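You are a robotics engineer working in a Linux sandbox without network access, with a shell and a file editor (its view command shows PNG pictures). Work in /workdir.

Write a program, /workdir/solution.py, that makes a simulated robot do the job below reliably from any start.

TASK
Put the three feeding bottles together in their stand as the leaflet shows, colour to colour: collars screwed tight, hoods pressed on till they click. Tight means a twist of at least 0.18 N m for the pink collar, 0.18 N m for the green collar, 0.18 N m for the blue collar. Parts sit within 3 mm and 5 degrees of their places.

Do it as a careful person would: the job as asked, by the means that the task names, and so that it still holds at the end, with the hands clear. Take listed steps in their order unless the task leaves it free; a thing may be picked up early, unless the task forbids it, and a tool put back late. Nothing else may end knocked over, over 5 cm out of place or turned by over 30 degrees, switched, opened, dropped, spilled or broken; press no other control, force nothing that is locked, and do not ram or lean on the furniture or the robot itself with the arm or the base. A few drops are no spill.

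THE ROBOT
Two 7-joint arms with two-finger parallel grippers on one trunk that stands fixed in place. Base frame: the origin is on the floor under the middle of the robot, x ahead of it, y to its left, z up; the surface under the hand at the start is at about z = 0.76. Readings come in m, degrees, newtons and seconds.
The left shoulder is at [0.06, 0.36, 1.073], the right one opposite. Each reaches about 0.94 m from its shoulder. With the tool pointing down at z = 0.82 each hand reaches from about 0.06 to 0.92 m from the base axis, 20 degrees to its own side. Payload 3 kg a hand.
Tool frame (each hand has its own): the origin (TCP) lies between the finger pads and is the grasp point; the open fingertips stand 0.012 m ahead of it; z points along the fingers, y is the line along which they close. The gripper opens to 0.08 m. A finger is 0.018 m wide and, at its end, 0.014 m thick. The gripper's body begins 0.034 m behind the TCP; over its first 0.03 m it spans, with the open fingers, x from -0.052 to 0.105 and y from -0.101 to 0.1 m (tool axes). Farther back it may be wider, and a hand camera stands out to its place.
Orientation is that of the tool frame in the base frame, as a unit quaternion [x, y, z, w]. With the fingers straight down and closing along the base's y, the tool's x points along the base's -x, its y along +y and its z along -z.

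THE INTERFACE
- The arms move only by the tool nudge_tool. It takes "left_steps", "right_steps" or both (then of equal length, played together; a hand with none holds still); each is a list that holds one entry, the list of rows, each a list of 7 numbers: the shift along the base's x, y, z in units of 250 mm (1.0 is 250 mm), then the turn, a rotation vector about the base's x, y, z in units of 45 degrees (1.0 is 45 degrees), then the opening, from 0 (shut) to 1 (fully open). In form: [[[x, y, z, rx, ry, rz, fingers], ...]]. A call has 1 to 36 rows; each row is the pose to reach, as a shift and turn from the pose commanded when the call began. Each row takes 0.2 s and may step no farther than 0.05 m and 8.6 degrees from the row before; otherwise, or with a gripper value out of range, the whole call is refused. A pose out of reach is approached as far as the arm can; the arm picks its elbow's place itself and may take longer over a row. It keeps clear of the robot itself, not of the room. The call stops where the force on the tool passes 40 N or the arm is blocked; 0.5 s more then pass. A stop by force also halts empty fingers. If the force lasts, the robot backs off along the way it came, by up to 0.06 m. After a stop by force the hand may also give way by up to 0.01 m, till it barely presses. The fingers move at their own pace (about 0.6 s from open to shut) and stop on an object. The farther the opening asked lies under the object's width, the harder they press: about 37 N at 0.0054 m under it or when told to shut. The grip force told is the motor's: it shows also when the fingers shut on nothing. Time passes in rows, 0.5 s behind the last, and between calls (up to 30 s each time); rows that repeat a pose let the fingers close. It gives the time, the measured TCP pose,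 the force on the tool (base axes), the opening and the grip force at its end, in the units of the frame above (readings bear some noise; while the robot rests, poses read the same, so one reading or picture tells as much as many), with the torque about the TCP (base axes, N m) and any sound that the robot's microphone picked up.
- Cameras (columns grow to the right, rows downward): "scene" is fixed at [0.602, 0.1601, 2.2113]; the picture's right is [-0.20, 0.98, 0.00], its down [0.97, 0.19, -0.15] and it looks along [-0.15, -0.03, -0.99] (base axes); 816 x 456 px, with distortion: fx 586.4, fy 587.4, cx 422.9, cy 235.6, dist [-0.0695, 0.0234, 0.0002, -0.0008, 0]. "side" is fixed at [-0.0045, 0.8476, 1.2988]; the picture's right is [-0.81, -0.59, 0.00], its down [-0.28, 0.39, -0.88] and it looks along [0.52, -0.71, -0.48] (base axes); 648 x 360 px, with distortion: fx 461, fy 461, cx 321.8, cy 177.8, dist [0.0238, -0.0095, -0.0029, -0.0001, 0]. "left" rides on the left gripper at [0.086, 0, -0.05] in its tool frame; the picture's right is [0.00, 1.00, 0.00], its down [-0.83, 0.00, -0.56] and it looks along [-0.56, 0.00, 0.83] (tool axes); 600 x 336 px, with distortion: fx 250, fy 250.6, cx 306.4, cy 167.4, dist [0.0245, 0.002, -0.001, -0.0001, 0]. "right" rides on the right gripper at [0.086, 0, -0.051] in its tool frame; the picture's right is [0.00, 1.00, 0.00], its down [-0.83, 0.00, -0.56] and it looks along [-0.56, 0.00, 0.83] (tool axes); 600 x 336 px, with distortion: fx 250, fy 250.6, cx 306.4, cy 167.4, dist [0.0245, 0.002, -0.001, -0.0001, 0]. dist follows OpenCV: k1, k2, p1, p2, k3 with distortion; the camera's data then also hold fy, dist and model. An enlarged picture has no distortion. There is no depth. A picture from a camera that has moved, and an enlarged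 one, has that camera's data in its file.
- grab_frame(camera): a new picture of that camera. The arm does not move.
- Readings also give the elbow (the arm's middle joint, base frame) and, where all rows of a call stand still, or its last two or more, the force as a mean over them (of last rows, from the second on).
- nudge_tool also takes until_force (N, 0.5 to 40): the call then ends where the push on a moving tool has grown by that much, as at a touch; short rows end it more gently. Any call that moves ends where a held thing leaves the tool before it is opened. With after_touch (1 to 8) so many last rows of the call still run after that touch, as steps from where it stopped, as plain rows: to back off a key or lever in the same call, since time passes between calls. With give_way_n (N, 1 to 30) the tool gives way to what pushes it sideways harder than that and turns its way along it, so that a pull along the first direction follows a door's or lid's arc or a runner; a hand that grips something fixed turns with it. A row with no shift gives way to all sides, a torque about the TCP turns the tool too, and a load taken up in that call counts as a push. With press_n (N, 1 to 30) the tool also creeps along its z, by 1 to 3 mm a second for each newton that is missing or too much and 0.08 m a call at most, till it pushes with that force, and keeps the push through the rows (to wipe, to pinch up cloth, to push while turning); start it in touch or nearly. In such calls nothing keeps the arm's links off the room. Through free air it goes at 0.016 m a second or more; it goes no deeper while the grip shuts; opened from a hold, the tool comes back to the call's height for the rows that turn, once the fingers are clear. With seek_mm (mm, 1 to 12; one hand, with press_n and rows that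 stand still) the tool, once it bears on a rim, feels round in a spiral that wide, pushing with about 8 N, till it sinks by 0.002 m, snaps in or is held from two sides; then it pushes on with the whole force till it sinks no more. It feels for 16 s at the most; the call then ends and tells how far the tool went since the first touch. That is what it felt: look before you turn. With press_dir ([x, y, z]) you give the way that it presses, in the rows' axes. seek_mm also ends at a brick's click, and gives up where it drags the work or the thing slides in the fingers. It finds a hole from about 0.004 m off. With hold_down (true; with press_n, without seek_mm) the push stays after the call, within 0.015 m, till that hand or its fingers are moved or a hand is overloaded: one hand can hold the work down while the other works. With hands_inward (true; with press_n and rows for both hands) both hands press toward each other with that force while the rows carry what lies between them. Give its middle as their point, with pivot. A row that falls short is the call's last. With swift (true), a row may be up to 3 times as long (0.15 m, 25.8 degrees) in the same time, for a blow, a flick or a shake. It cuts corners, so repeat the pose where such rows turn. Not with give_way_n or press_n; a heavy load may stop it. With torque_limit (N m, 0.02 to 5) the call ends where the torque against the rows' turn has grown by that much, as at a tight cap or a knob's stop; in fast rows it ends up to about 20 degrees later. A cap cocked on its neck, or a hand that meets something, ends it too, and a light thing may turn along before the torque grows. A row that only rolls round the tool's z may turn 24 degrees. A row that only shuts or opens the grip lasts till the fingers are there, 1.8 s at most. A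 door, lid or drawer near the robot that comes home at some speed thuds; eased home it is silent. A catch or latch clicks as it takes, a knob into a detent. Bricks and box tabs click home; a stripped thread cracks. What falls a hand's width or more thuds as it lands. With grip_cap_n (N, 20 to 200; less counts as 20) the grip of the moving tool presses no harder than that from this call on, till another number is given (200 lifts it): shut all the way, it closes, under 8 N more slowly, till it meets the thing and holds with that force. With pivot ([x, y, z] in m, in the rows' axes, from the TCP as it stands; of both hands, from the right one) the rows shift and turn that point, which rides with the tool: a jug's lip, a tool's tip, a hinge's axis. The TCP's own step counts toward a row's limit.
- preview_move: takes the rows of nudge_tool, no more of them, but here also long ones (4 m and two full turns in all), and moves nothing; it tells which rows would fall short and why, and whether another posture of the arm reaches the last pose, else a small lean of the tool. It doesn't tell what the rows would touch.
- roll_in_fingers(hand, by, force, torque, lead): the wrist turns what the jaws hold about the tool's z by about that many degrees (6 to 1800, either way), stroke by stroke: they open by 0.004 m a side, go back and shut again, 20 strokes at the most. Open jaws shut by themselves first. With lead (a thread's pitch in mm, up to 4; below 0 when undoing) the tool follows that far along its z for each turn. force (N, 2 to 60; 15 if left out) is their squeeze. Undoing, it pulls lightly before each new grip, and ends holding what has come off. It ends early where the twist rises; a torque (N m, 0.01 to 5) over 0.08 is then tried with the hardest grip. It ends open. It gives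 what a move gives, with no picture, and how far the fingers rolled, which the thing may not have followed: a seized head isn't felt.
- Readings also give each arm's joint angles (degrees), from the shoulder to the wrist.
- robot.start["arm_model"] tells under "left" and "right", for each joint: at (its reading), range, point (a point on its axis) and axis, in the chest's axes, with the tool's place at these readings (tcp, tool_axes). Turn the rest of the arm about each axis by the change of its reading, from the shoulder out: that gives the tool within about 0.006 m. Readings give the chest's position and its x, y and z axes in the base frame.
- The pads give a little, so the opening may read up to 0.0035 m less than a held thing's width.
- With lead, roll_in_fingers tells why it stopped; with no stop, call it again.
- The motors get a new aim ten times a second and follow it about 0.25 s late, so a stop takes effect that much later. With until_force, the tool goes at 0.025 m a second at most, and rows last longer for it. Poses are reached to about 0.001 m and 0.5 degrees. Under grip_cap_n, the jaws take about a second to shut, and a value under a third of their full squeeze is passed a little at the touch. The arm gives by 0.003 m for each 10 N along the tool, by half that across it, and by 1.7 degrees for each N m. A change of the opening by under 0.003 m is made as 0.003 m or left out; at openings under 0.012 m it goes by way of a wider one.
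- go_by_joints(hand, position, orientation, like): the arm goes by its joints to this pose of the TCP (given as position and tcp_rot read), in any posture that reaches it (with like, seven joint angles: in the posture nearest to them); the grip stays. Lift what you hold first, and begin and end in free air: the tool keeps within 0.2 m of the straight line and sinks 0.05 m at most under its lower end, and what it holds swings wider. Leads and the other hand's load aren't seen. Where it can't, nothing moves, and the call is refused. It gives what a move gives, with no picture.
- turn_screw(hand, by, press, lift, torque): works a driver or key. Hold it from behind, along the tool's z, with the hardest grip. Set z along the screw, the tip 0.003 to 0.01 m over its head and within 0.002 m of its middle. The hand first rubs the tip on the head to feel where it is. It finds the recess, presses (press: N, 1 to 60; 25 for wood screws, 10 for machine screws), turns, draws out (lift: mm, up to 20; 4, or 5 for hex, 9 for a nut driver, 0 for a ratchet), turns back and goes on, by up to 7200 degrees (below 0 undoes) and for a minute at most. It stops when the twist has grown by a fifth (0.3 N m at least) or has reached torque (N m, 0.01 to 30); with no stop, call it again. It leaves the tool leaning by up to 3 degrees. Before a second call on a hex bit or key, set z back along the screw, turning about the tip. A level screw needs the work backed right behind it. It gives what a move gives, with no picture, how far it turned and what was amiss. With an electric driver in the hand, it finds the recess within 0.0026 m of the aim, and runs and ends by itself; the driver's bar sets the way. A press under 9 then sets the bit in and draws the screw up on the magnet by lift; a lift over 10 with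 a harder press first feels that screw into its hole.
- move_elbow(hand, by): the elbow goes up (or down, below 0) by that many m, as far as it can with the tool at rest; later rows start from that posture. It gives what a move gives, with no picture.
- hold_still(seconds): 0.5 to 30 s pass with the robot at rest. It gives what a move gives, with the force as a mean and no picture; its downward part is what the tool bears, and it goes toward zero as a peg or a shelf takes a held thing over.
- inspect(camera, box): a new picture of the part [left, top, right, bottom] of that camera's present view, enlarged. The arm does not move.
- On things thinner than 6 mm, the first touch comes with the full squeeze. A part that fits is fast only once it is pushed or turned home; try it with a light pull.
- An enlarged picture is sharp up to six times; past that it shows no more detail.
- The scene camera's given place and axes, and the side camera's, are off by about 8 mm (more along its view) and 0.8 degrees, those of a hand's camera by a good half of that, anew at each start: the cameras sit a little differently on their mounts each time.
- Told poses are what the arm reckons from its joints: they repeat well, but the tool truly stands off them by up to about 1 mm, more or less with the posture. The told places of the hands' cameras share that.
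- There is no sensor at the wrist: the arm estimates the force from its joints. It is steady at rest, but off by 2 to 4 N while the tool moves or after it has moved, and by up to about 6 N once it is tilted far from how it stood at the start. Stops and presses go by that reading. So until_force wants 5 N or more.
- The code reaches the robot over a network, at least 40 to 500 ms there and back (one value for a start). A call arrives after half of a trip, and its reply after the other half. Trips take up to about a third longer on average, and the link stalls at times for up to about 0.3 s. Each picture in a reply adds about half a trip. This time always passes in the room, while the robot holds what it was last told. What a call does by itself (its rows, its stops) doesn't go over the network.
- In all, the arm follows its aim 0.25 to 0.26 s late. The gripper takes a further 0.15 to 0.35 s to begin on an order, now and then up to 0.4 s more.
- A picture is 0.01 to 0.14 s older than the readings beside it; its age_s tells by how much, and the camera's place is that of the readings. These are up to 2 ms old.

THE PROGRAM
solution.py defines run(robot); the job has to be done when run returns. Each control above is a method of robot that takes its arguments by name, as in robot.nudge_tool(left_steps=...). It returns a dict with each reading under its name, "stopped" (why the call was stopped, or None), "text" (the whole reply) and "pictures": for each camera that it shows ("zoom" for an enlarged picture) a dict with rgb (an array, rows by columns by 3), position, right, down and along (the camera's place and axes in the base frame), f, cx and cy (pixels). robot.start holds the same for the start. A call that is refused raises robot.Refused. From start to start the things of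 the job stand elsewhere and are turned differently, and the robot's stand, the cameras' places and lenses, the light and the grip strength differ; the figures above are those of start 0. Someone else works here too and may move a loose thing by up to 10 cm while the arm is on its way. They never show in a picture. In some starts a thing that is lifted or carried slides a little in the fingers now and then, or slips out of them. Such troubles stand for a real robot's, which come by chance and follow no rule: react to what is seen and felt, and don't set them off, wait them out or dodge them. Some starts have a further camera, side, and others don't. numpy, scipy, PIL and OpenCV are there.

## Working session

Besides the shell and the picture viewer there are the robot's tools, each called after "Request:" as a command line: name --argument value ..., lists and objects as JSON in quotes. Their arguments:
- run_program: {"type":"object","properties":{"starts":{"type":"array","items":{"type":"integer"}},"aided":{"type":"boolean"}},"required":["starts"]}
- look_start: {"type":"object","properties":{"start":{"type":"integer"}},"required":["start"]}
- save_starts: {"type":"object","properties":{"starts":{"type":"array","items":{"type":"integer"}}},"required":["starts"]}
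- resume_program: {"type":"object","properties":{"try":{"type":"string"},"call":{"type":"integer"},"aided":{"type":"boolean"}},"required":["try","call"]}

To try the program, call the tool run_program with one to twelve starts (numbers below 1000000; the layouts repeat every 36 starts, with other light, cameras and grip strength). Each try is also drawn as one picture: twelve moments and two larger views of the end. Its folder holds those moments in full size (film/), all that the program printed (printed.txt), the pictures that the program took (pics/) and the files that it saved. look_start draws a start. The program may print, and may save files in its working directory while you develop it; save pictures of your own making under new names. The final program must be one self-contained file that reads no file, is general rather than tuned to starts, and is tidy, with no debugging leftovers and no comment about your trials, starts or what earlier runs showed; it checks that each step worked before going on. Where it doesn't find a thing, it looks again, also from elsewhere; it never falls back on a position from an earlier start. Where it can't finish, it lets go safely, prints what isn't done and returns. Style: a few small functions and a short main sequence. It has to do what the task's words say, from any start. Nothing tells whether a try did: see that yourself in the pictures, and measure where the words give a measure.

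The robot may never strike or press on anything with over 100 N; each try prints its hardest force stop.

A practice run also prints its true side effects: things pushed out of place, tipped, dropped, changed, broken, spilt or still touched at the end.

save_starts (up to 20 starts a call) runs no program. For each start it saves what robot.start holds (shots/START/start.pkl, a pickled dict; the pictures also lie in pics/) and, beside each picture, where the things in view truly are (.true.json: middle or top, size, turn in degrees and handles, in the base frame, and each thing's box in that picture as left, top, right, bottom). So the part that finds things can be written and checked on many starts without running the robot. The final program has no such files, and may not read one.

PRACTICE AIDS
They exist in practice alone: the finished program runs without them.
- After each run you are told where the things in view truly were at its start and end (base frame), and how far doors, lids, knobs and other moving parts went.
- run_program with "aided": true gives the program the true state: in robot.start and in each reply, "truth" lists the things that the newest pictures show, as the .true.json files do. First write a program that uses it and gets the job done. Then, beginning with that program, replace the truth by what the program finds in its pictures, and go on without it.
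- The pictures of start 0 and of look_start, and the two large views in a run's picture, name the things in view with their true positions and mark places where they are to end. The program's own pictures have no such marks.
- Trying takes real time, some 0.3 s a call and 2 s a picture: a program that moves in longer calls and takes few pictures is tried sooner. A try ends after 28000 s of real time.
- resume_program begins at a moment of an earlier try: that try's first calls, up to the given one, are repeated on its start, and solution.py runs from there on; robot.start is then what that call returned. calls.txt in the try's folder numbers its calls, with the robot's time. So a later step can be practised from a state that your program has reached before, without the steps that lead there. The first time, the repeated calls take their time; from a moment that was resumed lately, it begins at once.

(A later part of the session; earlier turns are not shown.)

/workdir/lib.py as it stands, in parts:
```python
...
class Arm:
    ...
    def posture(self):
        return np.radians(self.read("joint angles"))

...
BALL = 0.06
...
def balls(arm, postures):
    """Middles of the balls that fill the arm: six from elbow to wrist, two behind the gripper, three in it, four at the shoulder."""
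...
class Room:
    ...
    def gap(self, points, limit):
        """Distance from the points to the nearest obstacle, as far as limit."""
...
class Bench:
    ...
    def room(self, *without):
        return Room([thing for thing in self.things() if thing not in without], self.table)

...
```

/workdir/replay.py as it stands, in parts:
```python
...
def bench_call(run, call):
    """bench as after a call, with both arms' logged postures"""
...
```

Request:
run_program --starts '[60,61,62,63,64,65,66,67,68,69,70,71]'

```text
start 60: the program ran to its end; ended at 1146 s after 683 calls; force stops 1, the hardest at 40 N; side effects: none; picture: runs/034_start60/film.png
truly, at the start (base frame, m): bottle stand middle [0.434, 0.136, 0.776], turned -91.0 degrees; pink feeding bottle middle [0.495, 0.362, 0.817], turned 110.0 degrees; vent tube middle [0.578, 0.592, 0.771], turned -127.0 degrees; teat middle [0.273, -0.016, 0.782], turned 95.0 degrees; green feeding bottle middle [0.682, 0.429, 0.817], turned -154.0 degrees; vent tube middle [0.316, 0.278, 0.771], turned -95.0 degrees; teat middle [0.322, 0.207, 0.782], turned -70.0 degrees; blue feeding bottle middle [0.35, 0.373, 0.817], turned -113.0 degrees; vent tube middle [0.334, 0.547, 0.775], turned 54.0 degrees; teat middle [0.522, 0.266, 0.782], turned 20.0 degrees; pink collar middle [0.509, -0.18, 0.769], turned 79.0 degrees; pink hood middle [0.527, 0.027, 0.785], turned -93.0 degrees; green collar middle [0.269, 0.09, 0.769], turned -26.0 degrees; green hood middle [0.311, -0.21, 0.785], turned -46.0 degrees; blue collar middle [0.374, -0.085, 0.769], turned -53.0 degrees; blue hood middle [0.534, -0.31, 0.785], turned -131.0 degrees
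truly, at the end (base frame, m): bottle stand middle [0.434, 0.136, 0.776], turned -91.0 degrees; pink feeding bottle middle [0.436, 0.221, 0.827], turned -87.0 degrees; vent tube middle [0.433, 0.051, 0.836], turned 131.0 degrees; teat middle [0.436, 0.22, 0.904], turned -89.0 degrees; green feeding bottle middle [0.434, 0.136, 0.827], turned -50.0 degrees; vent tube middle [0.434, 0.135, 0.836], turned -86.0 degrees; teat middle [0.433, 0.051, 0.904], turned 104.0 degrees; blue feeding bottle middle [0.433, 0.051, 0.827], turned 40.0 degrees; vent tube middle [0.436, 0.22, 0.836], turned 79.0 degrees; teat middle [0.434, 0.135, 0.904], turned -167.0 degrees; pink collar middle [0.436, 0.221, 0.883], turned 18.0 degrees; pink hood middle [0.436, 0.221, 0.91], turned -80.0 degrees; green collar middle [0.434, 0.136, 0.883], turned -106.0 degrees; green hood middle [0.434, 0.136, 0.91], turned -112.0 degrees; blue collar middle [0.433, 0.051, 0.883], turned -124.0 degrees; blue hood middle [0.534, -0.31, 0.785], turned -131.0 degrees
as blocked (forearm on something outside); the commanded pose is now the measured one.
Trouble: stopped in row 2 (right hand): the arm was blocked (forearm on something outside); the commanded pose is now the measured one.
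Trouble: stopped in row 2 (right hand): the arm was blocked; the commanded pose is now the measured one.
Trouble: stopped in row 2 (right hand): the arm was blocked; the commanded pose is now the measured one.
Trouble: stopped in row 2 (right hand): the arm was blocked (forearm on something outside); the commanded pose is now the measured one.
Trouble: stopped in row 2 (right hand): the arm was blocked (forearm on something outside); the commanded pose is now the measured one.
Trouble: stopped in row 2 (right hand): the arm was blocked; the commanded pose is now the measured one.
Trouble: stopped in row 2 (right hand): the arm was blocked (forearm on something outside); the commanded pose is now the measured one.
Trouble: stopped in row 3 (right hand): the arm was blocked (forearm on something outside); the commanded pose is now the measured one.
Trouble: stopped in row 2 (right hand): the arm was blocked (forearm on something outside); the commanded pose is now the measured one.
Trouble: stopped in row 2 (right hand): the arm was blocked (forearm on something outside); the commanded pose is now the measured one.
Trouble: stopped in row 2 (right hand): the arm was blocked (forearm on something outside); the commanded pose is now the measured one.
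Trouble: stopped in row 3 (right hand): the arm was blocked (forearm on something outside); the commanded pose is now the measured one.
Trouble: stopped in row 2 (right hand): the arm was blocked (forearm on something outside); the commanded pose is now the measured one.
Trouble: stopped in row 3 (right hand): the arm was blocked (forearm on something outside); the commanded pose is now the measured one.
Trouble: stopped in row 2 (right hand): the arm was blocked; the commanded pose is now the measured one.
Trouble: stopped in row 2 (right hand): the arm was blocked (forearm on something outside); the commanded pose is now the measured one.
Trouble: stopped in row 2 (right hand): the arm was blocked (forearm on something outside); the commanded pose is now the measured one.
The green collar is tight at 0.48 N m.
The pink collar is tight at 0.69 N m.
Trouble: the green collar is not seen where it was.
Not done: the blue bottle lacks its tight collar and all that comes after.
real 3208 sim 1145.9

start 61: the program ran to its end; ended at 1450 s after 757 calls; force stops 0; side effects: none; picture: runs/034_start61/film.png
truly, at the start (base frame, m): bottle stand middle [0.466, 0.083, 0.776], turned -102.0 degrees; pink feeding bottle middle [0.501, 0.296, 0.817], turned -135.0 degrees; vent tube middle [0.37, 0.449, 0.779], turned -82.0 degrees; teat middle [0.476, -0.215, 0.782], turned -70.0 degrees; green feeding bottle middle [0.301, 0.322, 0.817], turned 98.0 degrees; vent tube middle [0.434, 0.557, 0.771], turned 96.0 degrees; teat middle [0.337, 0.025, 0.782], turned -109.0 degrees; blue feeding bottle middle [0.289, 0.192, 0.817], turned -99.0 degrees; vent tube middle [0.598, 0.439, 0.771], turned 62.0 degrees; teat middle [0.379, -0.092, 0.782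], turned 166.0 degrees; pink collar middle [0.572, -0.259, 0.769], turned -171.0 degrees; pink hood middle [0.302, -0.112, 0.785], turned 176.0 degrees; green collar middle [0.286, -0.36, 0.769], turned -9.0 degrees; green hood middle [0.486, -0.338, 0.785], turned -15.0 degrees; blue collar middle [0.335, 0.105, 0.769], turned 96.0 degrees; blue hood middle [0.352, -0.259, 0.785], turned -148.0 degrees
truly, at the end (base frame, m): bottle stand middle [0.466, 0.084, 0.776], turned -102.0 degrees; pink feeding bottle middle [0.484, 0.166, 0.827], turned 43.0 degrees; vent tube middle [0.484, 0.165, 0.836], turned 61.0 degrees; teat middle [0.449, 0.001, 0.904], turned 145.0 degrees; green feeding bottle middle [0.467, 0.083, 0.827], turned -64.0 degrees; vent tube middle [0.449, 0.001, 0.836], turned 93.0 degrees; blue feeding bottle middle [0.449, 0.0, 0.827], turned 60.0 degrees; vent tube middle [0.467, 0.082, 0.836], turned 62.0 degrees; pink collar middle [0.484, 0.166, 0.883], turned 158.0 degrees; pink hood middle [0.484, 0.166, 0.91], turned 179.0 degrees; green collar middle [0.467, 0.083, 0.883], turned -48.0 degrees; green hood middle [0.467, 0.083, 0.91], turned 43.0 degrees; blue collar middle [0.449, 0.0, 0.883], turned 14.0 degrees; blue hood middle [0.449, 0.0, 0.91], turned -125.0 degrees; drying rack middle [0.364, 0.433, 0.78], turned -103.0 degrees
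Trouble: the part slipped out of the fingers.
Trouble: the part slipped out of the fingers.
Trouble: the part slipped out of the fingers.
The blue collar is tight at 0.50 N m.
The green collar is tight at 0.55 N m.
The pink collar is tight at 0.51 N m.
Trouble: the green hood is not seen where it was.
real 3876 sim 1448.9

start 62: the program ran to its end; ended at 1220 s after 691 calls; force stops 0; side effects: wh fb collar pink on the floor; picture: runs/034_start62/film.png
truly, at the start (base frame, m): bottle stand middle [0.637, 0.171, 0.776], turned -99.0 degrees; pink feeding bottle middle [0.57, 0.601, 0.817], turned 46.0 degrees; vent tube middle [0.784, 0.418, 0.771], turned -75.0 degrees; teat middle [0.483, 0.03, 0.782], turned 18.0 degrees; green feeding bottle middle [0.47, 0.593, 0.817], turned -11.0 degrees; vent tube middle [0.441, 0.253, 0.771], turned 106.0 degrees; teat middle [0.409, 0.153, 0.782], turned -179.0 degrees; blue feeding bottle middle [0.486, 0.142, 0.817], turned 92.0 degrees; vent tube middle [0.448, 0.349, 0.771], turned -156.0 degrees; teat middle [0.774, -0.146, 0.782], turned -116.0 degrees; pink collar middle [0.571, -0.032, 0.769], turned 17.0 degrees; pink hood middle [0.663, -0.057, 0.785], turned -1.0 degrees; green collar middle [0.6, -0.261, 0.769], turned -94.0 degrees; green hood middle [0.76, -0.257, 0.785], turned 160.0 degrees; blue collar middle [0.445, -0.121, 0.769], turned 60.0 degrees; blue hood middle [0.608, -0.145, 0.785], turned -113.0 degrees
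truly, at the end (base frame, m): bottle stand middle [0.637, 0.171, 0.776], turned -99.0 degrees; pink feeding bottle middle [0.651, 0.255, 0.827], turned 18.0 degrees; vent tube middle [0.65, 0.254, 0.836], turned -105.0 degrees; teat middle [0.623, 0.085, 0.904], turned -138.0 degrees; green feeding bottle middle [0.638, 0.17, 0.827], turned -59.0 degrees; vent tube middle [0.624, 0.085, 0.836], turned 134.0 degrees; teat middle [0.638, 0.171, 0.904], turned -168.0 degrees; blue feeding bottle middle [0.624, 0.085, 0.827], turned -73.0 degrees; vent tube middle [0.637, 0.17, 0.836], turned 23.0 degrees; teat middle [0.65, 0.254, 0.904], turned -118.0 degrees; pink collar middle [0.441, 0.084, 0.009], turned -100.0 degrees; pink hood middle [0.663, -0.057, 0.785], turned -1.0 degrees; green collar middle [0.574, 0.148, 0.776], turned 151.0 degrees; green hood middle [0.76, -0.257, 0.785], turned 160.0 degrees; blue collar middle [0.624, 0.085, 0.883], turned -10.0 degrees; blue hood middle [0.624, 0.085, 0.91], turned -103.0 degrees
Trouble: the green collar slipped out of the fingers.
Trouble: no hand can get at the green collar.
Trouble: no hand can get at the green collar.
Trouble: no hand can get at the green collar.
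Trouble: no hand can get at the green collar.
Trouble: no hand can get at the green collar.
Trouble: the pink collar slipped out of the fingers.
Trouble: no collar for the pink bottle is to be seen.
Trouble: no collar for the pink bottle is to be seen.
Trouble: no collar for the pink bottle is to be seen.
Trouble: no collar for the pink bottle is to be seen.
Trouble: no collar for the pink bottle is to be seen.
The blue collar is tight at 0.75 N m.
Not done: the pink bottle lacks its collar and all that comes after.
Not done: the green bottle lacks its collar and all that comes after.
real 2925 sim 1220.2

start 63: the program ran to its end; ended at 1119 s after 675 calls; force stops 0; side effects: none; picture: runs/034_start63/film.png
truly, at the start (base frame, m): bottle stand middle [0.613, 0.174, 0.776], turned -91.0 degrees; pink feeding bottle middle [0.445, 0.16, 0.817], turned 15.0 degrees; vent tube middle [0.459, 0.39, 0.771], turned 35.0 degrees; teat middle [0.452, -0.087, 0.782], turned -84.0 degrees; green feeding bottle middle [0.611, 0.398, 0.817], turned -119.0 degrees; vent tube middle [0.503, 0.24, 0.771], turned 165.0 degrees; teat middle [0.68, -0.187, 0.782], turned 89.0 degrees; blue feeding bottle middle [0.626, 0.597, 0.817], turned 166.0 degrees; vent tube middle [0.797, 0.503, 0.771], turned -87.0 degrees; teat middle [0.443, 0.026, 0.782], turned -66.0 degrees; pink collar middle [0.513, -0.335, 0.769], turned 163.0 degrees; pink hood middle [0.808, -0.294, 0.785], turned 16.0 degrees; green collar middle [0.426, -0.237, 0.769], turned 3.0 degrees; green hood middle [0.561, -0.168, 0.785], turned -7.0 degrees; blue collar middle [0.612, -0.036, 0.769], turned 45.0 degrees; blue hood middle [0.615, -0.29, 0.785], turned 107.0 degrees
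truly, at the end (base frame, m): bottle stand middle [0.605, 0.202, 0.776], turned -91.0 degrees; pink feeding bottle middle [0.606, 0.287, 0.827], turned -138.0 degrees; vent tube middle [0.607, 0.287, 0.836], turned 144.0 degrees; teat middle [0.604, 0.202, 0.904], turned 123.0 degrees; green feeding bottle middle [0.604, 0.202, 0.827], turned 63.0 degrees; vent tube middle [0.604, 0.116, 0.836], turned 140.0 degrees; teat middle [0.607, 0.286, 0.904], turned 127.0 degrees; blue feeding bottle middle [0.604, 0.116, 0.827], turned -45.0 degrees; vent tube middle [0.603, 0.202, 0.836], turned 149.0 degrees; teat middle [0.603, 0.116, 0.904], turned 156.0 degrees; pink collar middle [0.606, 0.287, 0.883], turned -79.0 degrees; pink hood middle [0.606, 0.287, 0.91], turned 64.0 degrees; green collar middle [0.604, 0.202, 0.883], turned -43.0 degrees; green hood middle [0.604, 0.202, 0.91], turned 38.0 degrees; blue collar middle [0.604, 0.116, 0.883], turned -21.0 degrees; blue hood middle [0.604, 0.116, 0.91], turned 136.0 degrees
Trouble: the looks at the stand do not agree.
The blue collar is tight at 0.37 N m.
The green collar is tight at 0.41 N m.
The pink collar is tight at 0.38 N m.
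real 3180 sim 1118.7

start 64: the program ran to its end; ended at 1369 s after 801 calls; force stops 1, the hardest at 40 N; side effects: none; picture: runs/034_start64/film.png
truly, at the start (base frame, m): bottle stand middle [0.577, 0.119, 0.776], turned 88.0 degrees; pink feeding bottle middle [0.522, 0.368, 0.817], turned 92.0 degrees; vent tube middle [0.652, 0.416, 0.771], turned 89.0 degrees; teat middle [0.732, -0.195, 0.782], turned 93.0 degrees; green feeding bottle middle [0.635, 0.345, 0.817], turned -102.0 degrees; vent tube middle [0.47, 0.527, 0.771], turned -66.0 degrees; teat middle [0.427, 0.121, 0.782], turned -53.0 degrees; blue feeding bottle middle [0.433, 0.29, 0.817], turned -56.0 degrees; vent tube middle [0.643, 0.592, 0.771], turned -116.0 degrees; teat middle [0.566, -0.126, 0.782], turned -42.0 degrees; pink collar middle [0.453, 0.038, 0.769], turned -85.0 degrees; pink hood middle [0.463, -0.125, 0.785], turned -55.0 degrees; green collar middle [0.535, -0.272, 0.769], turned 47.0 degrees; green hood middle [0.649, -0.063, 0.785], turned -103.0 degrees; blue collar middle [0.682, -0.335, 0.769], turned 12.0 degrees; blue hood middle [0.809, -0.131, 0.785], turned 26.0 degrees
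truly, at the end (base frame, m): bottle stand middle [0.578, 0.118, 0.776], turned 89.0 degrees; pink feeding bottle middle [0.575, 0.033, 0.827], turned -105.0 degrees; vent tube middle [0.577, 0.117, 0.836], turned 98.0 degrees; teat middle [0.575, 0.033, 0.904], turned -63.0 degrees; green feeding bottle middle [0.577, 0.117, 0.827], turned -114.0 degrees; vent tube middle [0.575, 0.033, 0.836], turned 146.0 degrees; teat middle [0.58, 0.202, 0.904], turned -64.0 degrees; blue feeding bottle middle [0.579, 0.203, 0.827], turned -81.0 degrees; vent tube middle [0.579, 0.202, 0.836], turned -63.0 degrees; teat middle [0.577, 0.117, 0.904], turned -34.0 degrees; pink collar middle [0.575, 0.033, 0.883], turned -172.0 degrees; pink hood middle [0.575, 0.033, 0.91], turned -53.0 degrees; green collar middle [0.577, 0.117, 0.883], turned 174.0 degrees; green hood middle [0.577, 0.117, 0.91], turned -121.0 degrees; blue collar middle [0.579, 0.203, 0.883], turned 121.0 degrees; blue hood middle [0.579, 0.203, 0.91], turned 71.0 degrees
Trouble: the green bottle slipped out of the fingers.
Trouble: the tube does not stay put in the fingers.
Trouble: the part slipped out of the fingers.
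The blue collar is tight at 0.40 N m.
The green collar is tight at 0.48 N m.
Trouble: stopped (right hand): the arm was blocked; the commanded pose is now the measured one.
Trouble: stopped (right hand): the arm was blocked (forearm on something outside); the commanded pose is now the measured one.
Trouble: stopped (right hand): the arm was blocked; the commanded pose is now the measured one.
Trouble: stopped (right hand): the arm was blocked (forearm on something outside); the commanded pose is now the measured one.
Trouble: stopped (right hand): the arm was blocked (forearm on something outside); the commanded pose is now the measured one.
The pink collar is tight at 0.59 N m.
real 3773 sim 1368.6

start 65: the program ran to its end; ended at 1319 s after 755 calls; force stops 1, the hardest at 40 N; side effects: none; picture: runs/034_start65/film.png
truly, at the start (base frame, m): bottle stand middle [0.528, 0.112, 0.776], turned -89.0 degrees; pink feeding bottle middle [0.4, 0.143, 0.817], turned 15.0 degrees; vent tube middle [0.771, 0.414, 0.771], turned 105.0 degrees; teat middle [0.583, -0.391, 0.782], turned 43.0 degrees; green feeding bottle middle [0.612, 0.296, 0.817], turned -119.0 degrees; vent tube middle [0.617, 0.231, 0.771], turned 36.0 degrees; teat middle [0.544, -0.259, 0.782], turned -139.0 degrees; blue feeding bottle middle [0.39, 0.249, 0.817], turned 6.0 degrees; vent tube middle [0.498, 0.334, 0.771], turned 63.0 degrees; teat middle [0.61, -0.082, 0.782], turned -162.0 degrees; pink collar middle [0.389, -0.109, 0.769], turned -84.0 degrees; pink hood middle [0.628, -0.252, 0.785], turned -61.0 degrees; green collar middle [0.585, -0.159, 0.769], turned -180.0 degrees; green hood middle [0.399, -0.22, 0.785], turned 118.0 degrees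; blue collar middle [0.405, 0.048, 0.769], turned 142.0 degrees; blue hood middle [0.495, -0.155, 0.785], turned 134.0 degrees
truly, at the end (base frame, m): bottle stand middle [0.528, 0.112, 0.776], turned -89.0 degrees; pink feeding bottle middle [0.526, 0.195, 0.827], turned -147.0 degrees; vent tube middle [0.525, 0.196, 0.836], turned -162.0 degrees; teat middle [0.527, 0.111, 0.904], turned -86.0 degrees; green feeding bottle middle [0.527, 0.111, 0.827], turned 56.0 degrees; vent tube middle [0.527, 0.11, 0.836], turned 91.0 degrees; teat middle [0.528, 0.025, 0.904], turned -107.0 degrees; blue feeding bottle middle [0.529, 0.026, 0.827], turned -23.0 degrees; vent tube middle [0.529, 0.025, 0.836], turned -47.0 degrees; teat middle [0.525, 0.196, 0.904], turned 75.0 degrees; pink collar middle [0.526, 0.195, 0.883], turned -170.0 degrees; pink hood middle [0.526, 0.195, 0.91], turned -31.0 degrees; green collar middle [0.527, 0.111, 0.883], turned 106.0 degrees; green hood middle [0.527, 0.111, 0.91], turned 150.0 degrees; blue collar middle [0.465, -0.008, 0.775], turned -75.0 degrees; blue hood middle [0.495, -0.155, 0.785], turned 134.0 degrees
Trouble: the tube slipped out of the fingers.
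Trouble: the blue collar slipped out of the fingers.
Trouble: no hand can get at the blue collar.
Trouble: no hand can get at the blue collar.
Trouble: no hand can get at the blue collar.
Trouble: no hand can get at the blue collar.
Trouble: no hand can get at the blue collar.
Trouble: the pink collar slipped out of the fingers.
The green collar is tight at 0.39 N m.
Trouble: stopped in row 1 (left hand): the force on the tool passed its limit at 40 N (the readings are from after the stop); the commanded pose is now the measured one.
The pink collar is tight at 0.58 N m.
Not done: the blue bottle lacks its collar and all that comes after.
real 3384 sim 1318.5

start 66: the program ran to its end; ended at 1387 s after 729 calls; force stops 1, the hardest at 40 N; side effects: none; picture: runs/034_start66/film.png
truly, at the start (base frame, m): bottle stand middle [0.435, 0.1, 0.776], turned -90.0 degrees; pink feeding bottle middle [0.324, 0.322, 0.817], turned -91.0 degrees; vent tube middle [0.605, 0.365, 0.771], turned -58.0 degrees; teat middle [0.527, 0.139, 0.782], turned -107.0 degrees; green feeding bottle middle [0.289, 0.205, 0.817], turned 163.0 degrees; vent tube middle [0.599, 0.483, 0.771], turned 66.0 degrees; teat middle [0.465, -0.29, 0.782], turned -167.0 degrees; blue feeding bottle middle [0.484, 0.313, 0.817], turned 151.0 degrees; vent tube middle [0.415, 0.549, 0.771], turned -69.0 degrees; teat middle [0.288, 0.006, 0.782], turned -165.0 degrees; pink collar middle [0.46, -0.164, 0.769], turned 69.0 degrees; pink hood middle [0.29, -0.369, 0.785], turned -23.0 degrees; green collar middle [0.294, 0.11, 0.769], turned -13.0 degrees; green hood middle [0.303, -0.202, 0.785], turned 96.0 degrees; blue collar middle [0.3, -0.072, 0.769], turned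 136.0 degrees; blue hood middle [0.575, -0.268, 0.785], turned 37.0 degrees
truly, at the end (base frame, m): bottle stand middle [0.436, 0.101, 0.776], turned -90.0 degrees; pink feeding bottle middle [0.436, 0.185, 0.827], turned -136.0 degrees; vent tube middle [0.436, 0.185, 0.836], turned -113.0 degrees; teat middle [0.436, 0.186, 0.904], turned 135.0 degrees; green feeding bottle middle [0.436, 0.101, 0.827], turned 137.0 degrees; vent tube middle [0.436, 0.017, 0.836], turned 54.0 degrees; teat middle [0.435, 0.101, 0.904], turned -139.0 degrees; blue feeding bottle middle [0.437, 0.016, 0.827], turned -54.0 degrees; vent tube middle [0.435, 0.101, 0.836], turned -78.0 degrees; teat middle [0.436, 0.016, 0.904], turned 3.0 degrees; pink collar middle [0.436, 0.185, 0.883], turned -170.0 degrees; pink hood middle [0.436, 0.185, 0.91], turned -7.0 degrees; green collar middle [0.436, 0.101, 0.883], turned 66.0 degrees; green hood middle [0.436, 0.101, 0.91], turned 113.0 degrees; blue collar middle [0.437, 0.016, 0.883], turned 47.0 degrees; blue hood middle [0.437, 0.016, 0.91], turned 82.0 degrees
Trouble: the teat is not seen where it was.
The blue collar is tight at 0.49 N m.
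The green collar is tight at 0.48 N m.
The pink collar is tight at 0.45 N m.
Trouble: the pink collar is not seen where it was.
real 3584 sim 1386.0

start 67: the program ran to its end; ended at 1342 s after 702 calls; force stops 0; side effects: none; picture: runs/034_start67/film.png
truly, at the start (base frame, m): bottle stand middle [0.543, 0.088, 0.776], turned -89.0 degrees; pink feeding bottle middle [0.524, 0.561, 0.817], turned 103.0 degrees; vent tube middle [0.399, 0.335, 0.774], turned -110.0 degrees; teat middle [0.56, -0.267, 0.782], turned 75.0 degrees; green feeding bottle middle [0.575, 0.281, 0.817], turned 164.0 degrees; vent tube middle [0.483, 0.288, 0.771], turned -128.0 degrees; teat middle [0.675, -0.157, 0.782], turned -40.0 degrees; blue feeding bottle middle [0.4, 0.126, 0.817], turned 52.0 degrees; vent tube middle [0.725, 0.358, 0.771], turned 92.0 degrees; teat middle [0.425, 0.008, 0.782], turned -154.0 degrees; pink collar middle [0.552, -0.378, 0.769], turned -131.0 degrees; pink hood middle [0.428, -0.359, 0.785], turned -32.0 degrees; green collar middle [0.463, -0.11, 0.769], turned 158.0 degrees; green hood middle [0.549, -0.17, 0.785], turned 158.0 degrees; blue collar middle [0.452, -0.242, 0.769], turned -80.0 degrees; blue hood middle [0.639, -0.28, 0.785], turned 74.0 degrees
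truly, at the end (base frame, m): bottle stand middle [0.543, 0.088, 0.776], turned -89.0 degrees; pink feeding bottle middle [0.542, 0.173, 0.827], turned 57.0 degrees; vent tube middle [0.543, 0.088, 0.836], turned -86.0 degrees; teat middle [0.543, 0.089, 0.904], turned 105.0 degrees; green feeding bottle middle [0.543, 0.089, 0.827], turned 139.0 degrees; vent tube middle [0.544, 0.002, 0.836], turned 126.0 degrees; teat middle [0.541, 0.173, 0.904], turned -28.0 degrees; blue feeding bottle middle [0.544, 0.003, 0.827], turned -135.0 degrees; vent tube middle [0.541, 0.172, 0.836], turned 170.0 degrees; pink collar middle [0.542, 0.173, 0.883], turned 3.0 degrees; pink hood middle [0.542, 0.173, 0.91], turned 47.0 degrees; green collar middle [0.543, 0.089, 0.883], turned -110.0 degrees; green hood middle [0.543, 0.089, 0.91], turned -173.0 degrees; blue collar middle [0.544, 0.003, 0.883], turned -135.0 degrees; blue hood middle [0.544, 0.003, 0.91], turned 105.0 degrees; drying rack middle [0.505, 0.44, 0.78], turned -90.0 degrees
Trouble: the tube has swung in the fingers.
The blue collar is tight at 0.67 N m.
The green collar is tight at 0.47 N m.
The pink collar is tight at 0.41 N m.
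real 3502 sim 1341.1

start 68: the program ran to its end; ended at 1437 s after 714 calls; force stops 0; side effects: none; picture: runs/034_start68/film.png
truly, at the start (base frame, m): bottle stand middle [0.482, 0.151, 0.776], turned -88.0 degrees; pink feeding bottle middle [0.368, 0.328, 0.817], turned -131.0 degrees; vent tube middle [0.322, 0.189, 0.771], turned -109.0 degrees; teat middle [0.281, 0.269, 0.782], turned 175.0 degrees; green feeding bottle middle [0.492, 0.337, 0.817], turned -108.0 degrees; vent tube middle [0.41, 0.558, 0.775], turned -151.0 degrees; teat middle [0.365, 0.03, 0.782], turned -86.0 degrees; blue feeding bottle middle [0.268, 0.354, 0.817], turned 8.0 degrees; vent tube middle [0.447, 0.599, 0.775], turned -13.0 degrees; teat middle [0.559, -0.297, 0.782], turned -72.0 degrees; pink collar middle [0.29, 0.093, 0.769], turned -68.0 degrees; pink hood middle [0.391, -0.089, 0.785], turned -112.0 degrees; green collar middle [0.304, -0.193, 0.769], turned -136.0 degrees; green hood middle [0.605, -0.181, 0.785], turned -176.0 degrees; blue collar middle [0.422, -0.213, 0.769], turned 43.0 degrees; blue hood middle [0.348, -0.313, 0.785], turned 147.0 degrees
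truly, at the end (base frame, m): bottle stand middle [0.482, 0.152, 0.776], turned -88.0 degrees; pink feeding bottle middle [0.479, 0.237, 0.827], turned 47.0 degrees; vent tube middle [0.478, 0.237, 0.836], turned 137.0 degrees; green feeding bottle middle [0.482, 0.151, 0.827], turned 68.0 degrees; vent tube middle [0.485, 0.067, 0.836], turned -93.0 degrees; teat middle [0.485, 0.067, 0.904], turned -86.0 degrees; blue feeding bottle middle [0.485, 0.067, 0.827], turned 37.0 degrees; vent tube middle [0.482, 0.151, 0.836], turned 143.0 degrees; teat middle [0.482, 0.151, 0.904], turned 161.0 degrees; pink collar middle [0.479, 0.237, 0.883], turned -159.0 degrees; pink hood middle [0.479, 0.237, 0.91], turned -101.0 degrees; green collar middle [0.482, 0.151, 0.883], turned 163.0 degrees; green hood middle [0.482, 0.151, 0.91], turned -160.0 degrees; blue collar middle [0.485, 0.067, 0.883], turned 139.0 degrees; blue hood middle [0.485, 0.067, 0.91], turned 180.0 degrees; drying rack middle [0.376, 0.535, 0.78], turned -101.0 degrees
The blue collar is tight at 0.45 N m.
The green collar is tight at 0.53 N m.
The pink collar is tight at 0.62 N m.
Trouble: the blue collar is not seen where it was.
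real 3910 sim 1436.1

start 69: the program ran to its end; ended at 1434 s after 755 calls; force stops 0; side effects: none; picture: runs/034_start69/film.png
truly, at the start (base frame, m): bottle stand middle [0.523, 0.035, 0.776], turned -93.0 degrees; pink feeding bottle middle [0.583, 0.506, 0.817], turned 119.0 degrees; vent tube middle [0.618, 0.131, 0.771], turned -6.0 degrees; teat middle [0.398, 0.049, 0.782], turned 18.0 degrees; green feeding bottle middle [0.603, 0.28, 0.817], turned 139.0 degrees; vent tube middle [0.403, 0.226, 0.771], turned -96.0 degrees; teat middle [0.384, 0.149, 0.782], turned -146.0 degrees; blue feeding bottle middle [0.498, 0.254, 0.817], turned 125.0 degrees; vent tube middle [0.445, 0.518, 0.771], turned -56.0 degrees; teat middle [0.452, -0.169, 0.782], turned 100.0 degrees; pink collar middle [0.761, -0.297, 0.769], turned 153.0 degrees; pink hood middle [0.399, -0.069, 0.785], turned -106.0 degrees; green collar middle [0.428, -0.243, 0.769], turned -87.0 degrees; green hood middle [0.571, -0.313, 0.785], turned -6.0 degrees; blue collar middle [0.567, -0.217, 0.769], turned 63.0 degrees; blue hood middle [0.436, -0.419, 0.785], turned 36.0 degrees
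truly, at the end (base frame, m): bottle stand middle [0.523, 0.035, 0.776], turned -93.0 degrees; pink feeding bottle middle [0.527, 0.12, 0.827], turned 80.0 degrees; vent tube middle [0.524, 0.035, 0.836], turned 96.0 degrees; teat middle [0.519, -0.051, 0.904], turned -5.0 degrees; green feeding bottle middle [0.523, 0.034, 0.827], turned -49.0 degrees; vent tube middle [0.519, -0.05, 0.836], turned -69.0 degrees; teat middle [0.523, 0.035, 0.904], turned 33.0 degrees; blue feeding bottle middle [0.52, -0.051, 0.827], turned 97.0 degrees; vent tube middle [0.527, 0.12, 0.836], turned -28.0 degrees; teat middle [0.527, 0.12, 0.904], turned 97.0 degrees; pink collar middle [0.527, 0.12, 0.883], turned -90.0 degrees; pink hood middle [0.527, 0.12, 0.91], turned 17.0 degrees; green collar middle [0.523, 0.034, 0.883], turned -124.0 degrees; green hood middle [0.523, 0.034, 0.91], turned 35.0 degrees; blue collar middle [0.519, -0.051, 0.883], turned 155.0 degrees; blue hood middle [0.519, -0.051, 0.91], turned 80.0 degrees
Trouble: stopped in row 5 (right hand): the arm was blocked (forearm on something outside); the commanded pose is now the measured one.
Trouble: stopped in row 5 (right hand): the arm was blocked (forearm on something outside); the commanded pose is now the measured one.
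Trouble: stopped in row 5 (right hand): the arm was blocked; the commanded pose is now the measured one.
Trouble: stopped in row 5 (right hand): the arm was blocked; the commanded pose is now the measured one.
The blue collar is tight at 0.90 N m.
The green collar is tight at 0.48 N m.
The pink collar is tight at 0.45 N m.
real 3622 sim 1433.6

start 70: the program ran to its end; ended at 1176 s after 635 calls; force stops 0; side effects: none; picture: runs/034_start70/film.png
truly, at the start (base frame, m): bottle stand middle [0.485, 0.15, 0.776], turned -90.0 degrees; pink feeding bottle middle [0.62, 0.508, 0.817], turned 179.0 degrees; vent tube middle [0.506, 0.319, 0.771], turned 94.0 degrees; teat middle [0.743, -0.174, 0.782], turned 134.0 degrees; green feeding bottle middle [0.544, 0.397, 0.817], turned 172.0 degrees; vent tube middle [0.453, 0.414, 0.771], turned -65.0 degrees; teat middle [0.57, 0.044, 0.782], turned -178.0 degrees; blue feeding bottle middle [0.333, 0.37, 0.817], turned 24.0 degrees; vent tube middle [0.513, 0.662, 0.771], turned 11.0 degrees; teat middle [0.332, 0.164, 0.782], turned -26.0 degrees; pink collar middle [0.443, -0.23, 0.769], turned 65.0 degrees; pink hood middle [0.652, -0.143, 0.785], turned 121.0 degrees; green collar middle [0.495, -0.057, 0.769], turned -134.0 degrees; green hood middle [0.323, -0.221, 0.785], turned 30.0 degrees; blue collar middle [0.302, -0.003, 0.769], turned 63.0 degrees; blue hood middle [0.531, -0.191, 0.785], turned 111.0 degrees
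truly, at the end (base frame, m): bottle stand middle [0.486, 0.15, 0.776], turned -90.0 degrees; pink feeding bottle middle [0.486, 0.234, 0.827], turned -34.0 degrees; vent tube middle [0.486, 0.064, 0.836], turned -137.0 degrees; teat middle [0.485, 0.151, 0.904], turned -9.0 degrees; green feeding bottle middle [0.485, 0.15, 0.827], turned -26.0 degrees; vent tube middle [0.486, 0.233, 0.836], turned 167.0 degrees; teat middle [0.487, 0.234, 0.904], turned 24.0 degrees; blue feeding bottle middle [0.486, 0.064, 0.827], turned -21.0 degrees; vent tube middle [0.485, 0.151, 0.836], turned 143.0 degrees; teat middle [0.486, 0.064, 0.904], turned -42.0 degrees; pink collar middle [0.486, 0.234, 0.883], turned 11.0 degrees; pink hood middle [0.486, 0.234, 0.91], turned 138.0 degrees; green collar middle [0.485, 0.15, 0.883], turned 147.0 degrees; green hood middle [0.485, 0.15, 0.91], turned 44.0 degrees; blue collar middle [0.486, 0.064, 0.883], turned 137.0 degrees; blue hood middle [0.486, 0.064, 0.91], turned 140.0 degrees
The blue collar is tight at 0.49 N m.
The green collar is tight at 0.77 N m.
The pink collar is tight at 0.35 N m.
real 3234 sim 1175.4

start 71: the program ran to its end; ended at 1168 s after 629 calls; force stops 0; side effects: none; picture: runs/034_start71/film.png
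truly, at the start (base frame, m): bottle stand middle [0.429, 0.077, 0.776], turned -102.0 degrees; pink feeding bottle middle [0.694, 0.328, 0.817], turned 121.0 degrees; vent tube middle [0.625, 0.423, 0.771], turned -147.0 degrees; teat middle [0.32, -0.187, 0.782], turned 84.0 degrees; green feeding bottle middle [0.499, 0.276, 0.817], turned 140.0 degrees; vent tube middle [0.377, 0.387, 0.775], turned -10.0 degrees; teat middle [0.29, -0.03, 0.782], turned 122.0 degrees; blue feeding bottle middle [0.371, 0.272, 0.817], turned 107.0 degrees; vent tube middle [0.448, 0.412, 0.775], turned -142.0 degrees; teat middle [0.539, -0.104, 0.782], turned -74.0 degrees; pink collar middle [0.532, -0.207, 0.769], turned 148.0 degrees; pink hood middle [0.537, -0.324, 0.785], turned 161.0 degrees; green collar middle [0.465, -0.447, 0.769], turned 13.0 degrees; green hood middle [0.396, -0.157, 0.785], turned 99.0 degrees; blue collar middle [0.412, -0.263, 0.769], turned -166.0 degrees; blue hood middle [0.664, -0.296, 0.785], turned -83.0 degrees
truly, at the end (base frame, m): bottle stand middle [0.429, 0.077, 0.776], turned -102.0 degrees; pink feeding bottle middle [0.446, 0.161, 0.827], turned 55.0 degrees; vent tube middle [0.412, -0.007, 0.836], turned -67.0 degrees; teat middle [0.445, 0.161, 0.904], turned 72.0 degrees; green feeding bottle middle [0.43, 0.077, 0.827], turned 124.0 degrees; vent tube middle [0.43, 0.076, 0.836], turned -94.0 degrees; teat middle [0.43, 0.076, 0.904], turned 115.0 degrees; blue feeding bottle middle [0.412, -0.007, 0.827], turned 83.0 degrees; vent tube middle [0.445, 0.161, 0.836], turned -36.0 degrees; teat middle [0.412, -0.006, 0.904], turned -67.0 degrees; pink collar middle [0.446, 0.161, 0.883], turned -69.0 degrees; pink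 hood middle [0.446, 0.161, 0.91], turned -138.0 degrees; green collar middle [0.43, 0.077, 0.883], turned 159.0 degrees; green hood middle [0.43, 0.077, 0.91], turned 110.0 degrees; blue collar middle [0.412, -0.007, 0.883], turned -48.0 degrees; blue hood middle [0.412, -0.007, 0.91], turned -36.0 degrees
Trouble: it found no way there; nothing moved.
The blue collar is tight at 0.47 N m.
The green collar is tight at 0.56 N m.
The pink collar is tight at 0.35 N m.
real 3324 sim 1167.8
```

```bash
cd /workdir; grep -v "room [34] other" /tmp/fk_all.txt | cut -c1-130 | sed 's/ bo[0-9].*//; s/ tu[0-9].*//; s/ te[0-9].*//' | tr '\n' ';' ; echo; for s in 60 64 69; do echo "== $s"; grep -n "blocked" runs/034_start$s/trace.txt | head -1 | cut -d: -f1 | { read n; sed -n "$((n-7)),$((n+6))p" runs/034_start$s/trace.txt | cut -c1-230 | sed 's/; the commanded.*one\.//'; }; done
```

```text
2 sim 961 real 255 [tube];15 sim 938 real 339 [tube];3 sim 1003 real 348 [tube, tube];    l nudge [add, fetch, take_anyhow, pick, rise, slide] room 0 other 466 x1 ;    short [add, line_up, go, carry, slide] 5 mm x1 ;    short [add, line_up, go, carry, slide] 6 mm x1 ;    short [add, line_up, go, carry, rise, slide] 10 mm x1 ;    short [add, line_up, go, carry, rise, slide] 9 mm x1;0 sim 987 real 283 [tube, tube];    l swing [add, fetch, take_anyhow, pick, go] room 0 other 445 x1 ;    short [add, line_up, go, carry, rise, slide] 8 mm x1 ;4 sim 953 real 186 [tube];1 sim 950 real 184 [tube];5 sim 963 real 182 [teat];8 sim 1013 real 208 [tube, tube, tube];6 sim 973 real 165 [tube, tube];    short [add, line_up, go, carry, rise, slide] 8 mm x1 ;9 sim 1000 real 179 [tube, tube];7 sim 914 real 140 [];    short [add, line_up, go, carry, slide] 9 mm x1 ;    short [add, line_up, go, carry, rise, slide] 11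 mm x1 ;    short [add, rise, slide] 9 mm x1;10 sim 891 real 154 [];    r swing [tighten] room 40 other -2 x1 ;    r swing [tighten, withdraw, park] room 40 other -1 x1 ;    l swing [tighten] room 40 other -3 x1 ;    l swing [tighten, withdraw, park] room 40 other -3 x1;11 sim 957 real 171 [tube];14 sim 1000 real 167 [tube, tube];12 sim 969 real 156 [tube, tube];16 sim 996 real 182 [tube, tube];13 sim 913 real 129 [];17 sim 1001 real 140 [tube, tube];18 sim 952 real 150 [tube];21 sim 911 real 112 [];19 sim 921 real 121 [];22 sim 923 real 105 [];20 sim 904 real 104 [];    short [add, rise, slide] 6 mm x1 ;    short [add, line_up, go, carry, rise, slide] 7 mm x1 ;23 sim 967 real 149 [tube, tube];31 sim 989 real 138 [tube, tube];34 sim 925 real 119 [];32 sim 976 real 152 [tube, tube];35 sim 921 real 140 [];33 sim 999 real 153 [tube, pink hood];    short [add, line_up, go, carry, slide] 11 mm x1;24 sim 921 real 117 [tube];    r nudge [tighten, hold_bottle, glide] room -36 other 517 x1 ;    r nudge [tighten, hold_bottle, glide] room -36 other 504 x1 ;    r nudge [tighten, withdraw, back_off, slide] room -36 other 504 x1 ;    r nudge [tighten, withdraw, back_off, rise, slide] room -36 other 516 x1 ;
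== 60
 478  814.6   r rise  [0.4347, 0.2225, 0.9805] F [1.1, -1.1, 1.4] Tz -0.08  w 0.0639  q [61, 30, -4, 89, 2, 60, 37]
 478  814.6 == tighten blue
 478  814.6 == hold_bottle right cost 2.2 open 0.072 blue bottle
 479  818.5   r go  [0.5887, 0.1069, 1.0406] F [1.2, -0.1, -0.9] Tz -0.11  w 0.0639  q [19, 19, 24, 110, -29, 25, 20]
 480  821.2   r go  [0.4322, 0.0048, 0.9677] F [2.3, 0.0, -0.6] Tz 0.26  w 0.0639  q [-29, 36, 52, 128, -114, -27, 44]
 481  821.2 look 84 right confirm
 482  822.6   r jaws  [0.4321, 0.0053, 0.9677] F [3.2, -0.2, -1.2] Tz 0.25  w 0.0719  q [-29, 36, 52, 128, -114, -28, 44]
 483  824.3   r hold_bottle  [0.4325, 0.0074, 0.8995] F [-0.7, -0.3, 0.0] Tz 0.02  w 0.0719 stopped in row 6 (right hand): the arm was blocked; the commanded pose is now the measured q [-31, 51, 52, 128, -112, -18, 30]
 483  824.3 !! stopped in row 6 (right hand): the arm was blocked; the commanded pose is now the measured one
 483  824.3 == recover
 484  825.2   r back_off  [0.43, 0.0061, 0.9009] F [1.2, -0.9, -0.8] Tz -0.1  w 0.0719 stopped in row 2 (right hand): the arm was blocked; the commanded pose is now the measured q [-31, 51, 52, 129, -112, -18, 30]
 484  825.2 !! stopped in row 2 (right hand): the arm was blocked; the commanded pose is now the measured one
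 484  825.2 == recover
 485  826.9   r back_off  [0.4275, 0.0005, 0.9067] F [0.0, -1.0, -0.3] Tz -0.07  w 0.0719 stopped in row 2 (right hand): the arm was blocked; the commanded pose is now the measured q [-29, 47, 49, 131, -106, -22, 26]
== 64
 640 1113.1   l back_off  [0.5766, 0.0324, 0.9444] F [-0.2, -0.9, -1.4] Tz -0.04  w 0.0639  q [28, 19, 4, 113, -2, 48, -138]
 641 1115.0   l rise  [0.5769, 0.0318, 1.044] F [-1.0, -0.8, -0.3] Tz 0.0  w 0.0639  q [27, 12, 6, 107, -2, 61, -139]
 642 1118.6   l park  [0.37, 0.4999, 1.17] F [-0.1, -0.4, -0.4] Tz 0.07  w 0.0639  q [-22, -34, 0, 135, -4, 88, -21]
 643 1120.0   r jaws  [0.5653, 0.0328, 0.844] F [-2.9, 0.3, -1.0] Tz -0.1  w 0.0696  q [104, 68, -54, 119, 60, -7, 23]
 644 1121.2   r back_off  [0.5332, 0.0344, 0.8672] F [-2.8, 2.1, -1.0] Tz -0.3  w 0.0696  q [112, 66, -58, 125, 61, -4, 24]
 645 1123.0   r rise  [0.5328, 0.0339, 0.9672] F [-3.0, 0.6, -2.4] Tz -0.3  w 0.0696  q [122, 62, -72, 130, 56, 5, 23]
 646 1125.1   r park  [0.4795, 0.0341, 1.2008] F [-1.8, 0.5, -1.6] Tz -0.15  w 0.0696  q [143, 60, -108, 129, 34, 32, 27]
 647 1129.6   r park  [0.4096, -0.0747, 1.2741] F [-1.1, 0.2, -2.8] Tz 0.11  w 0.0696 stopped (right hand): the arm was blocked; the commanded pose is now the measured one q [67, -28, -25, 118, -1, 77, -38]
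 647 1129.6 !! stopped (right hand): the arm was blocked; the commanded pose is now the measured one
 647 1129.6 == recover
 648 1131.2   r park  [0.4115, -0.085, 1.2798] F [-1.5, 0.8, -3.5] Tz 0.02  w 0.0696 stopped (right hand): the arm was blocked (forearm on something outside); the commanded po q [65, -28, -24, 117, -1, 79, -36]
 648 1131.2 !! stopped (right hand): the arm was blocked (forearm on something outside); the commanded pose is now the measured one
 648 1131.2 == recover
 649 1132.9   r park  [0.4153, -0.0993, 1.2821] F [0.2, -0.3, -2.2] Tz -0.09  w 0.0696 stopped (right hand): the arm was blocked; the commanded pose is now the measured one q [62, -28, -23, 116, -1, 81, -33]
== 69
 469  868.5   r rise  [0.527, 0.1202, 0.9792] F [0.8, 1.9, 0.5] Tz -0.28  w 0.0641  q [52, 26, -7, 96, 4, 58, 36]
 469  868.5 == tighten blue
 469  868.5 == hold_bottle right cost 2.2 open 0.072 blue bottle
 470  876.8   r go  [0.6493, -0.0379, 1.0394] F [0.9, 3.4, -0.5] Tz -0.27  w 0.0641  q [7, 14, 22, 115, -20, 27, 12]
 471  879.6   r go  [0.5051, -0.0945, 0.9678] F [-0.9, 0.4, 1.0] Tz -0.05  w 0.0641  q [-44, 34, 53, 134, -102, -26, 34]
 472  879.6 look 79 right confirm
 473  881.6   r jaws  [0.5051, -0.0941, 0.9677] F [-0.8, 0.6, 1.1] Tz -0.04  w 0.072  q [-44, 34, 53, 133, -102, -26, 34]
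 474  883.2   r hold_bottle  [0.5051, -0.094, 0.9174] F [0.8, 2.6, 1.1] Tz -0.01  w 0.072 stopped in row 5 (right hand): the arm was blocked (forearm on something outside); the com q [-55, 55, 61, 136, -102, -9, 18]
 474  883.2 !! stopped in row 5 (right hand): the arm was blocked (forearm on something outside); the commanded pose is now the measured one
 474  883.2 == recover
 475  884.6   r back_off  [0.4956, -0.1253, 0.9385] F [0.0, 1.3, 2.9] Tz 0.03  w 0.072  q [-52, 40, 54, 137, -102, -23, 25]
 476  886.6   r rise  [0.4949, -0.1253, 1.0392] F [0.6, 1.1, 0.8] Tz 0.03  w 0.072  q [-59, 26, 67, 130, -121, -32, 59]
 477  890.6   r park  [0.38, -0.3097, 1.1707] F [2.0, 1.7, 2.1] Tz -0.01  w 0.072  q [8, -36, 0, 136, 2, 90, 8]
 478  893.0   l go  [0.5199, 0.1997, 1.1697] F [-0.3, -0.3, 0.1] Tz -0.11  w 0.0543  q [18, -7, 0, 111, 3, 86, 18]
```

```bash
cd /workdir && cat > t29b.py <<'E'
from replay import *
np.set_printoptions(suppress=True,linewidth=200)
for run,call in (('034_start60',482),('034_start60',483),('034_start69',474),('034_start64',646),('034_start64',647),('034_start64',648),('034_start64',649)):
    b=bench_call(run,call); a=b.arms[1]; B=balls(a,a.posture()[None])[0]
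    print(run,call,b.table[0].round(3),b.table[1].round(3)); print(B[[0,1,2,3,4,5,13]].round(3).tolist(), (b.room().gap(B[:8],.1)-BALL).round(3))
E
python3 t29b.py; grep -c blocked runs/034_start6[049]/trace.txt; awk '$1>=649 && $1<=655' runs/034_start64/trace.txt | cut -c1-250 | sed 's/; the commanded.* q/ q/'; ls runs/034_start64/film | head -20
```

```text
034_start60 482 [ 0.224 -0.408] [0.774 0.692]
[[0.272, -0.354, 1.331], [0.308, -0.473, 1.266], [0.391, -0.31, 1.165], [0.377, -0.301, 1.084], [0.444, -0.232, 0.995], [0.491, -0.206, 1.032], [0.175, -0.387, 1.186]] [0.04  0.024 0.04  0.04  0.04  0.04  0.04  0.04 ]
034_start60 483 [ 0.224 -0.408] [0.774 0.692]
[[0.324, -0.392, 1.275], [0.339, -0.502, 1.189], [0.405, -0.329, 1.094], [0.373, -0.307, 1.021], [0.422, -0.228, 0.928], [0.478, -0.211, 0.955], [0.196, -0.404, 1.153]] [ 0.04  -0.008  0.04   0.04   0.04   0.04   0.04   0.04 ]
034_start69 474 [ 0.328 -0.508] [0.878 0.592]
[[0.288, -0.501, 1.272], [0.273, -0.598, 1.171], [0.372, -0.431, 1.094], [0.34, -0.384, 1.034], [0.401, -0.305, 0.949], [0.464, -0.313, 0.966], [0.17, -0.455, 1.147]] [0.04 0.   0.04 0.04 0.04 0.04 0.04 0.04]
034_start64 646 [ 0.376 -0.404] [0.926 0.696]
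[[-0.115, -0.103, 1.196], [-0.088, -0.178, 1.311], [0.082, -0.07, 1.256], [0.129, 0.012, 1.233], [0.251, 0.059, 1.234], [0.265, 0.001, 1.258], [-0.021, -0.25, 1.163]] [0.04 0.04 0.04 0.04 0.04 0.04 0.04 0.04]
034_start64 647 [ 0.376 -0.404] [0.926 0.696]
[[0.012, -0.401, 1.401], [0.108, -0.498, 1.373], [0.202, -0.318, 1.42], [0.205, -0.229, 1.443], [0.3, -0.142, 1.465], [0.345, -0.187, 1.453], [0.06, -0.405, 1.23]] [ 0.04  -0.008  0.04   0.04   0.04   0.04   0.04   0.04 ]
034_start64 648 [ 0.376 -0.404] [0.926 0.696]
[[0.009, -0.399, 1.401], [0.103, -0.498, 1.374], [0.201, -0.321, 1.425], [0.205, -0.232, 1.448], [0.301, -0.147, 1.473], [0.345, -0.193, 1.461], [0.058, -0.404, 1.23]] [ 0.04  -0.008  0.04   0.04   0.04   0.04   0.04   0.04 ]
034_start64 649 [ 0.376 -0.404] [0.926 0.696]
[[0.005, -0.395, 1.401], [0.096, -0.499, 1.375], [0.199, -0.326, 1.429], [0.206, -0.237, 1.453], [0.306, -0.156, 1.48], [0.348, -0.204, 1.47], [0.055, -0.403, 1.231]] [ 0.04  -0.008  0.04   0.04   0.04   0.04   0.04   0.04 ]
runs/034_start60/trace.txt:46
runs/034_start64/trace.txt:10
runs/034_start69/trace.txt:8
 649 1132.9   r park  [0.4153, -0.0993, 1.2821] F [0.2, -0.3, -2.2] Tz -0.09  w 0.0696 stopped (right hand): the arm was blocked q [62, -28, -23, 116, -1, 81, -33]
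 649 1132.9 !! stopped (right hand): the arm was blocked; the commanded pose is now the measured one
 649 1132.9 == recover
 650 1134.5   r park  [0.418, -0.1095, 1.2848] F [-0.8, 1.0, -1.0] Tz -0.13  w 0.0696 stopped (right hand): the arm was blocked (forearm on something outside) q [61, -28, -23, 115, -1, 82, -30]
 650 1134.5 !! stopped (right hand): the arm was blocked (forearm on something outside); the commanded pose is now the measured one
 650 1134.5 == recover
 651 1136.9   r park  [0.4188, -0.1211, 1.287] F [-2.4, -1.0, -2.6] Tz -0.15  w 0.0696 stopped (right hand): the arm was blocked (forearm on something outside) q [54, -27, -18, 115, 0, 84, -30]
 651 1136.9 !! stopped (right hand): the arm was blocked (forearm on something outside); the commanded pose is now the measured one
 651 1136.9 == recover
 652 1139.6   r park  [0.3797, -0.3097, 1.3467] F [-1.3, 0.2, -2.5] Tz -0.07  w 0.0696  q [8, -28, 0, 104, 2, 114, 8]
 653 1141.3   r park  [0.38, -0.3101, 1.1705] F [-0.9, 0.4, -1.4] Tz 0.02  w 0.0696  q [7, -36, 0, 136, 2, 90, 7]
 654 1143.5   l go  [0.52, 0.1998, 1.1698] F [-1.8, 2.1, -0.9] Tz 0.18  w 0.0639  q [17, -7, 1, 111, 3, 86, 18]
 655 1143.5 look 108 left overview
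00_0s.png
01_38s.png
02_97s.png
03_141s.png
04_220s.png
05_319s.png
06_491s.png
07_676s.png
08_834s.png
09_977s.png
10_1203s.png
11_1369s.png
```

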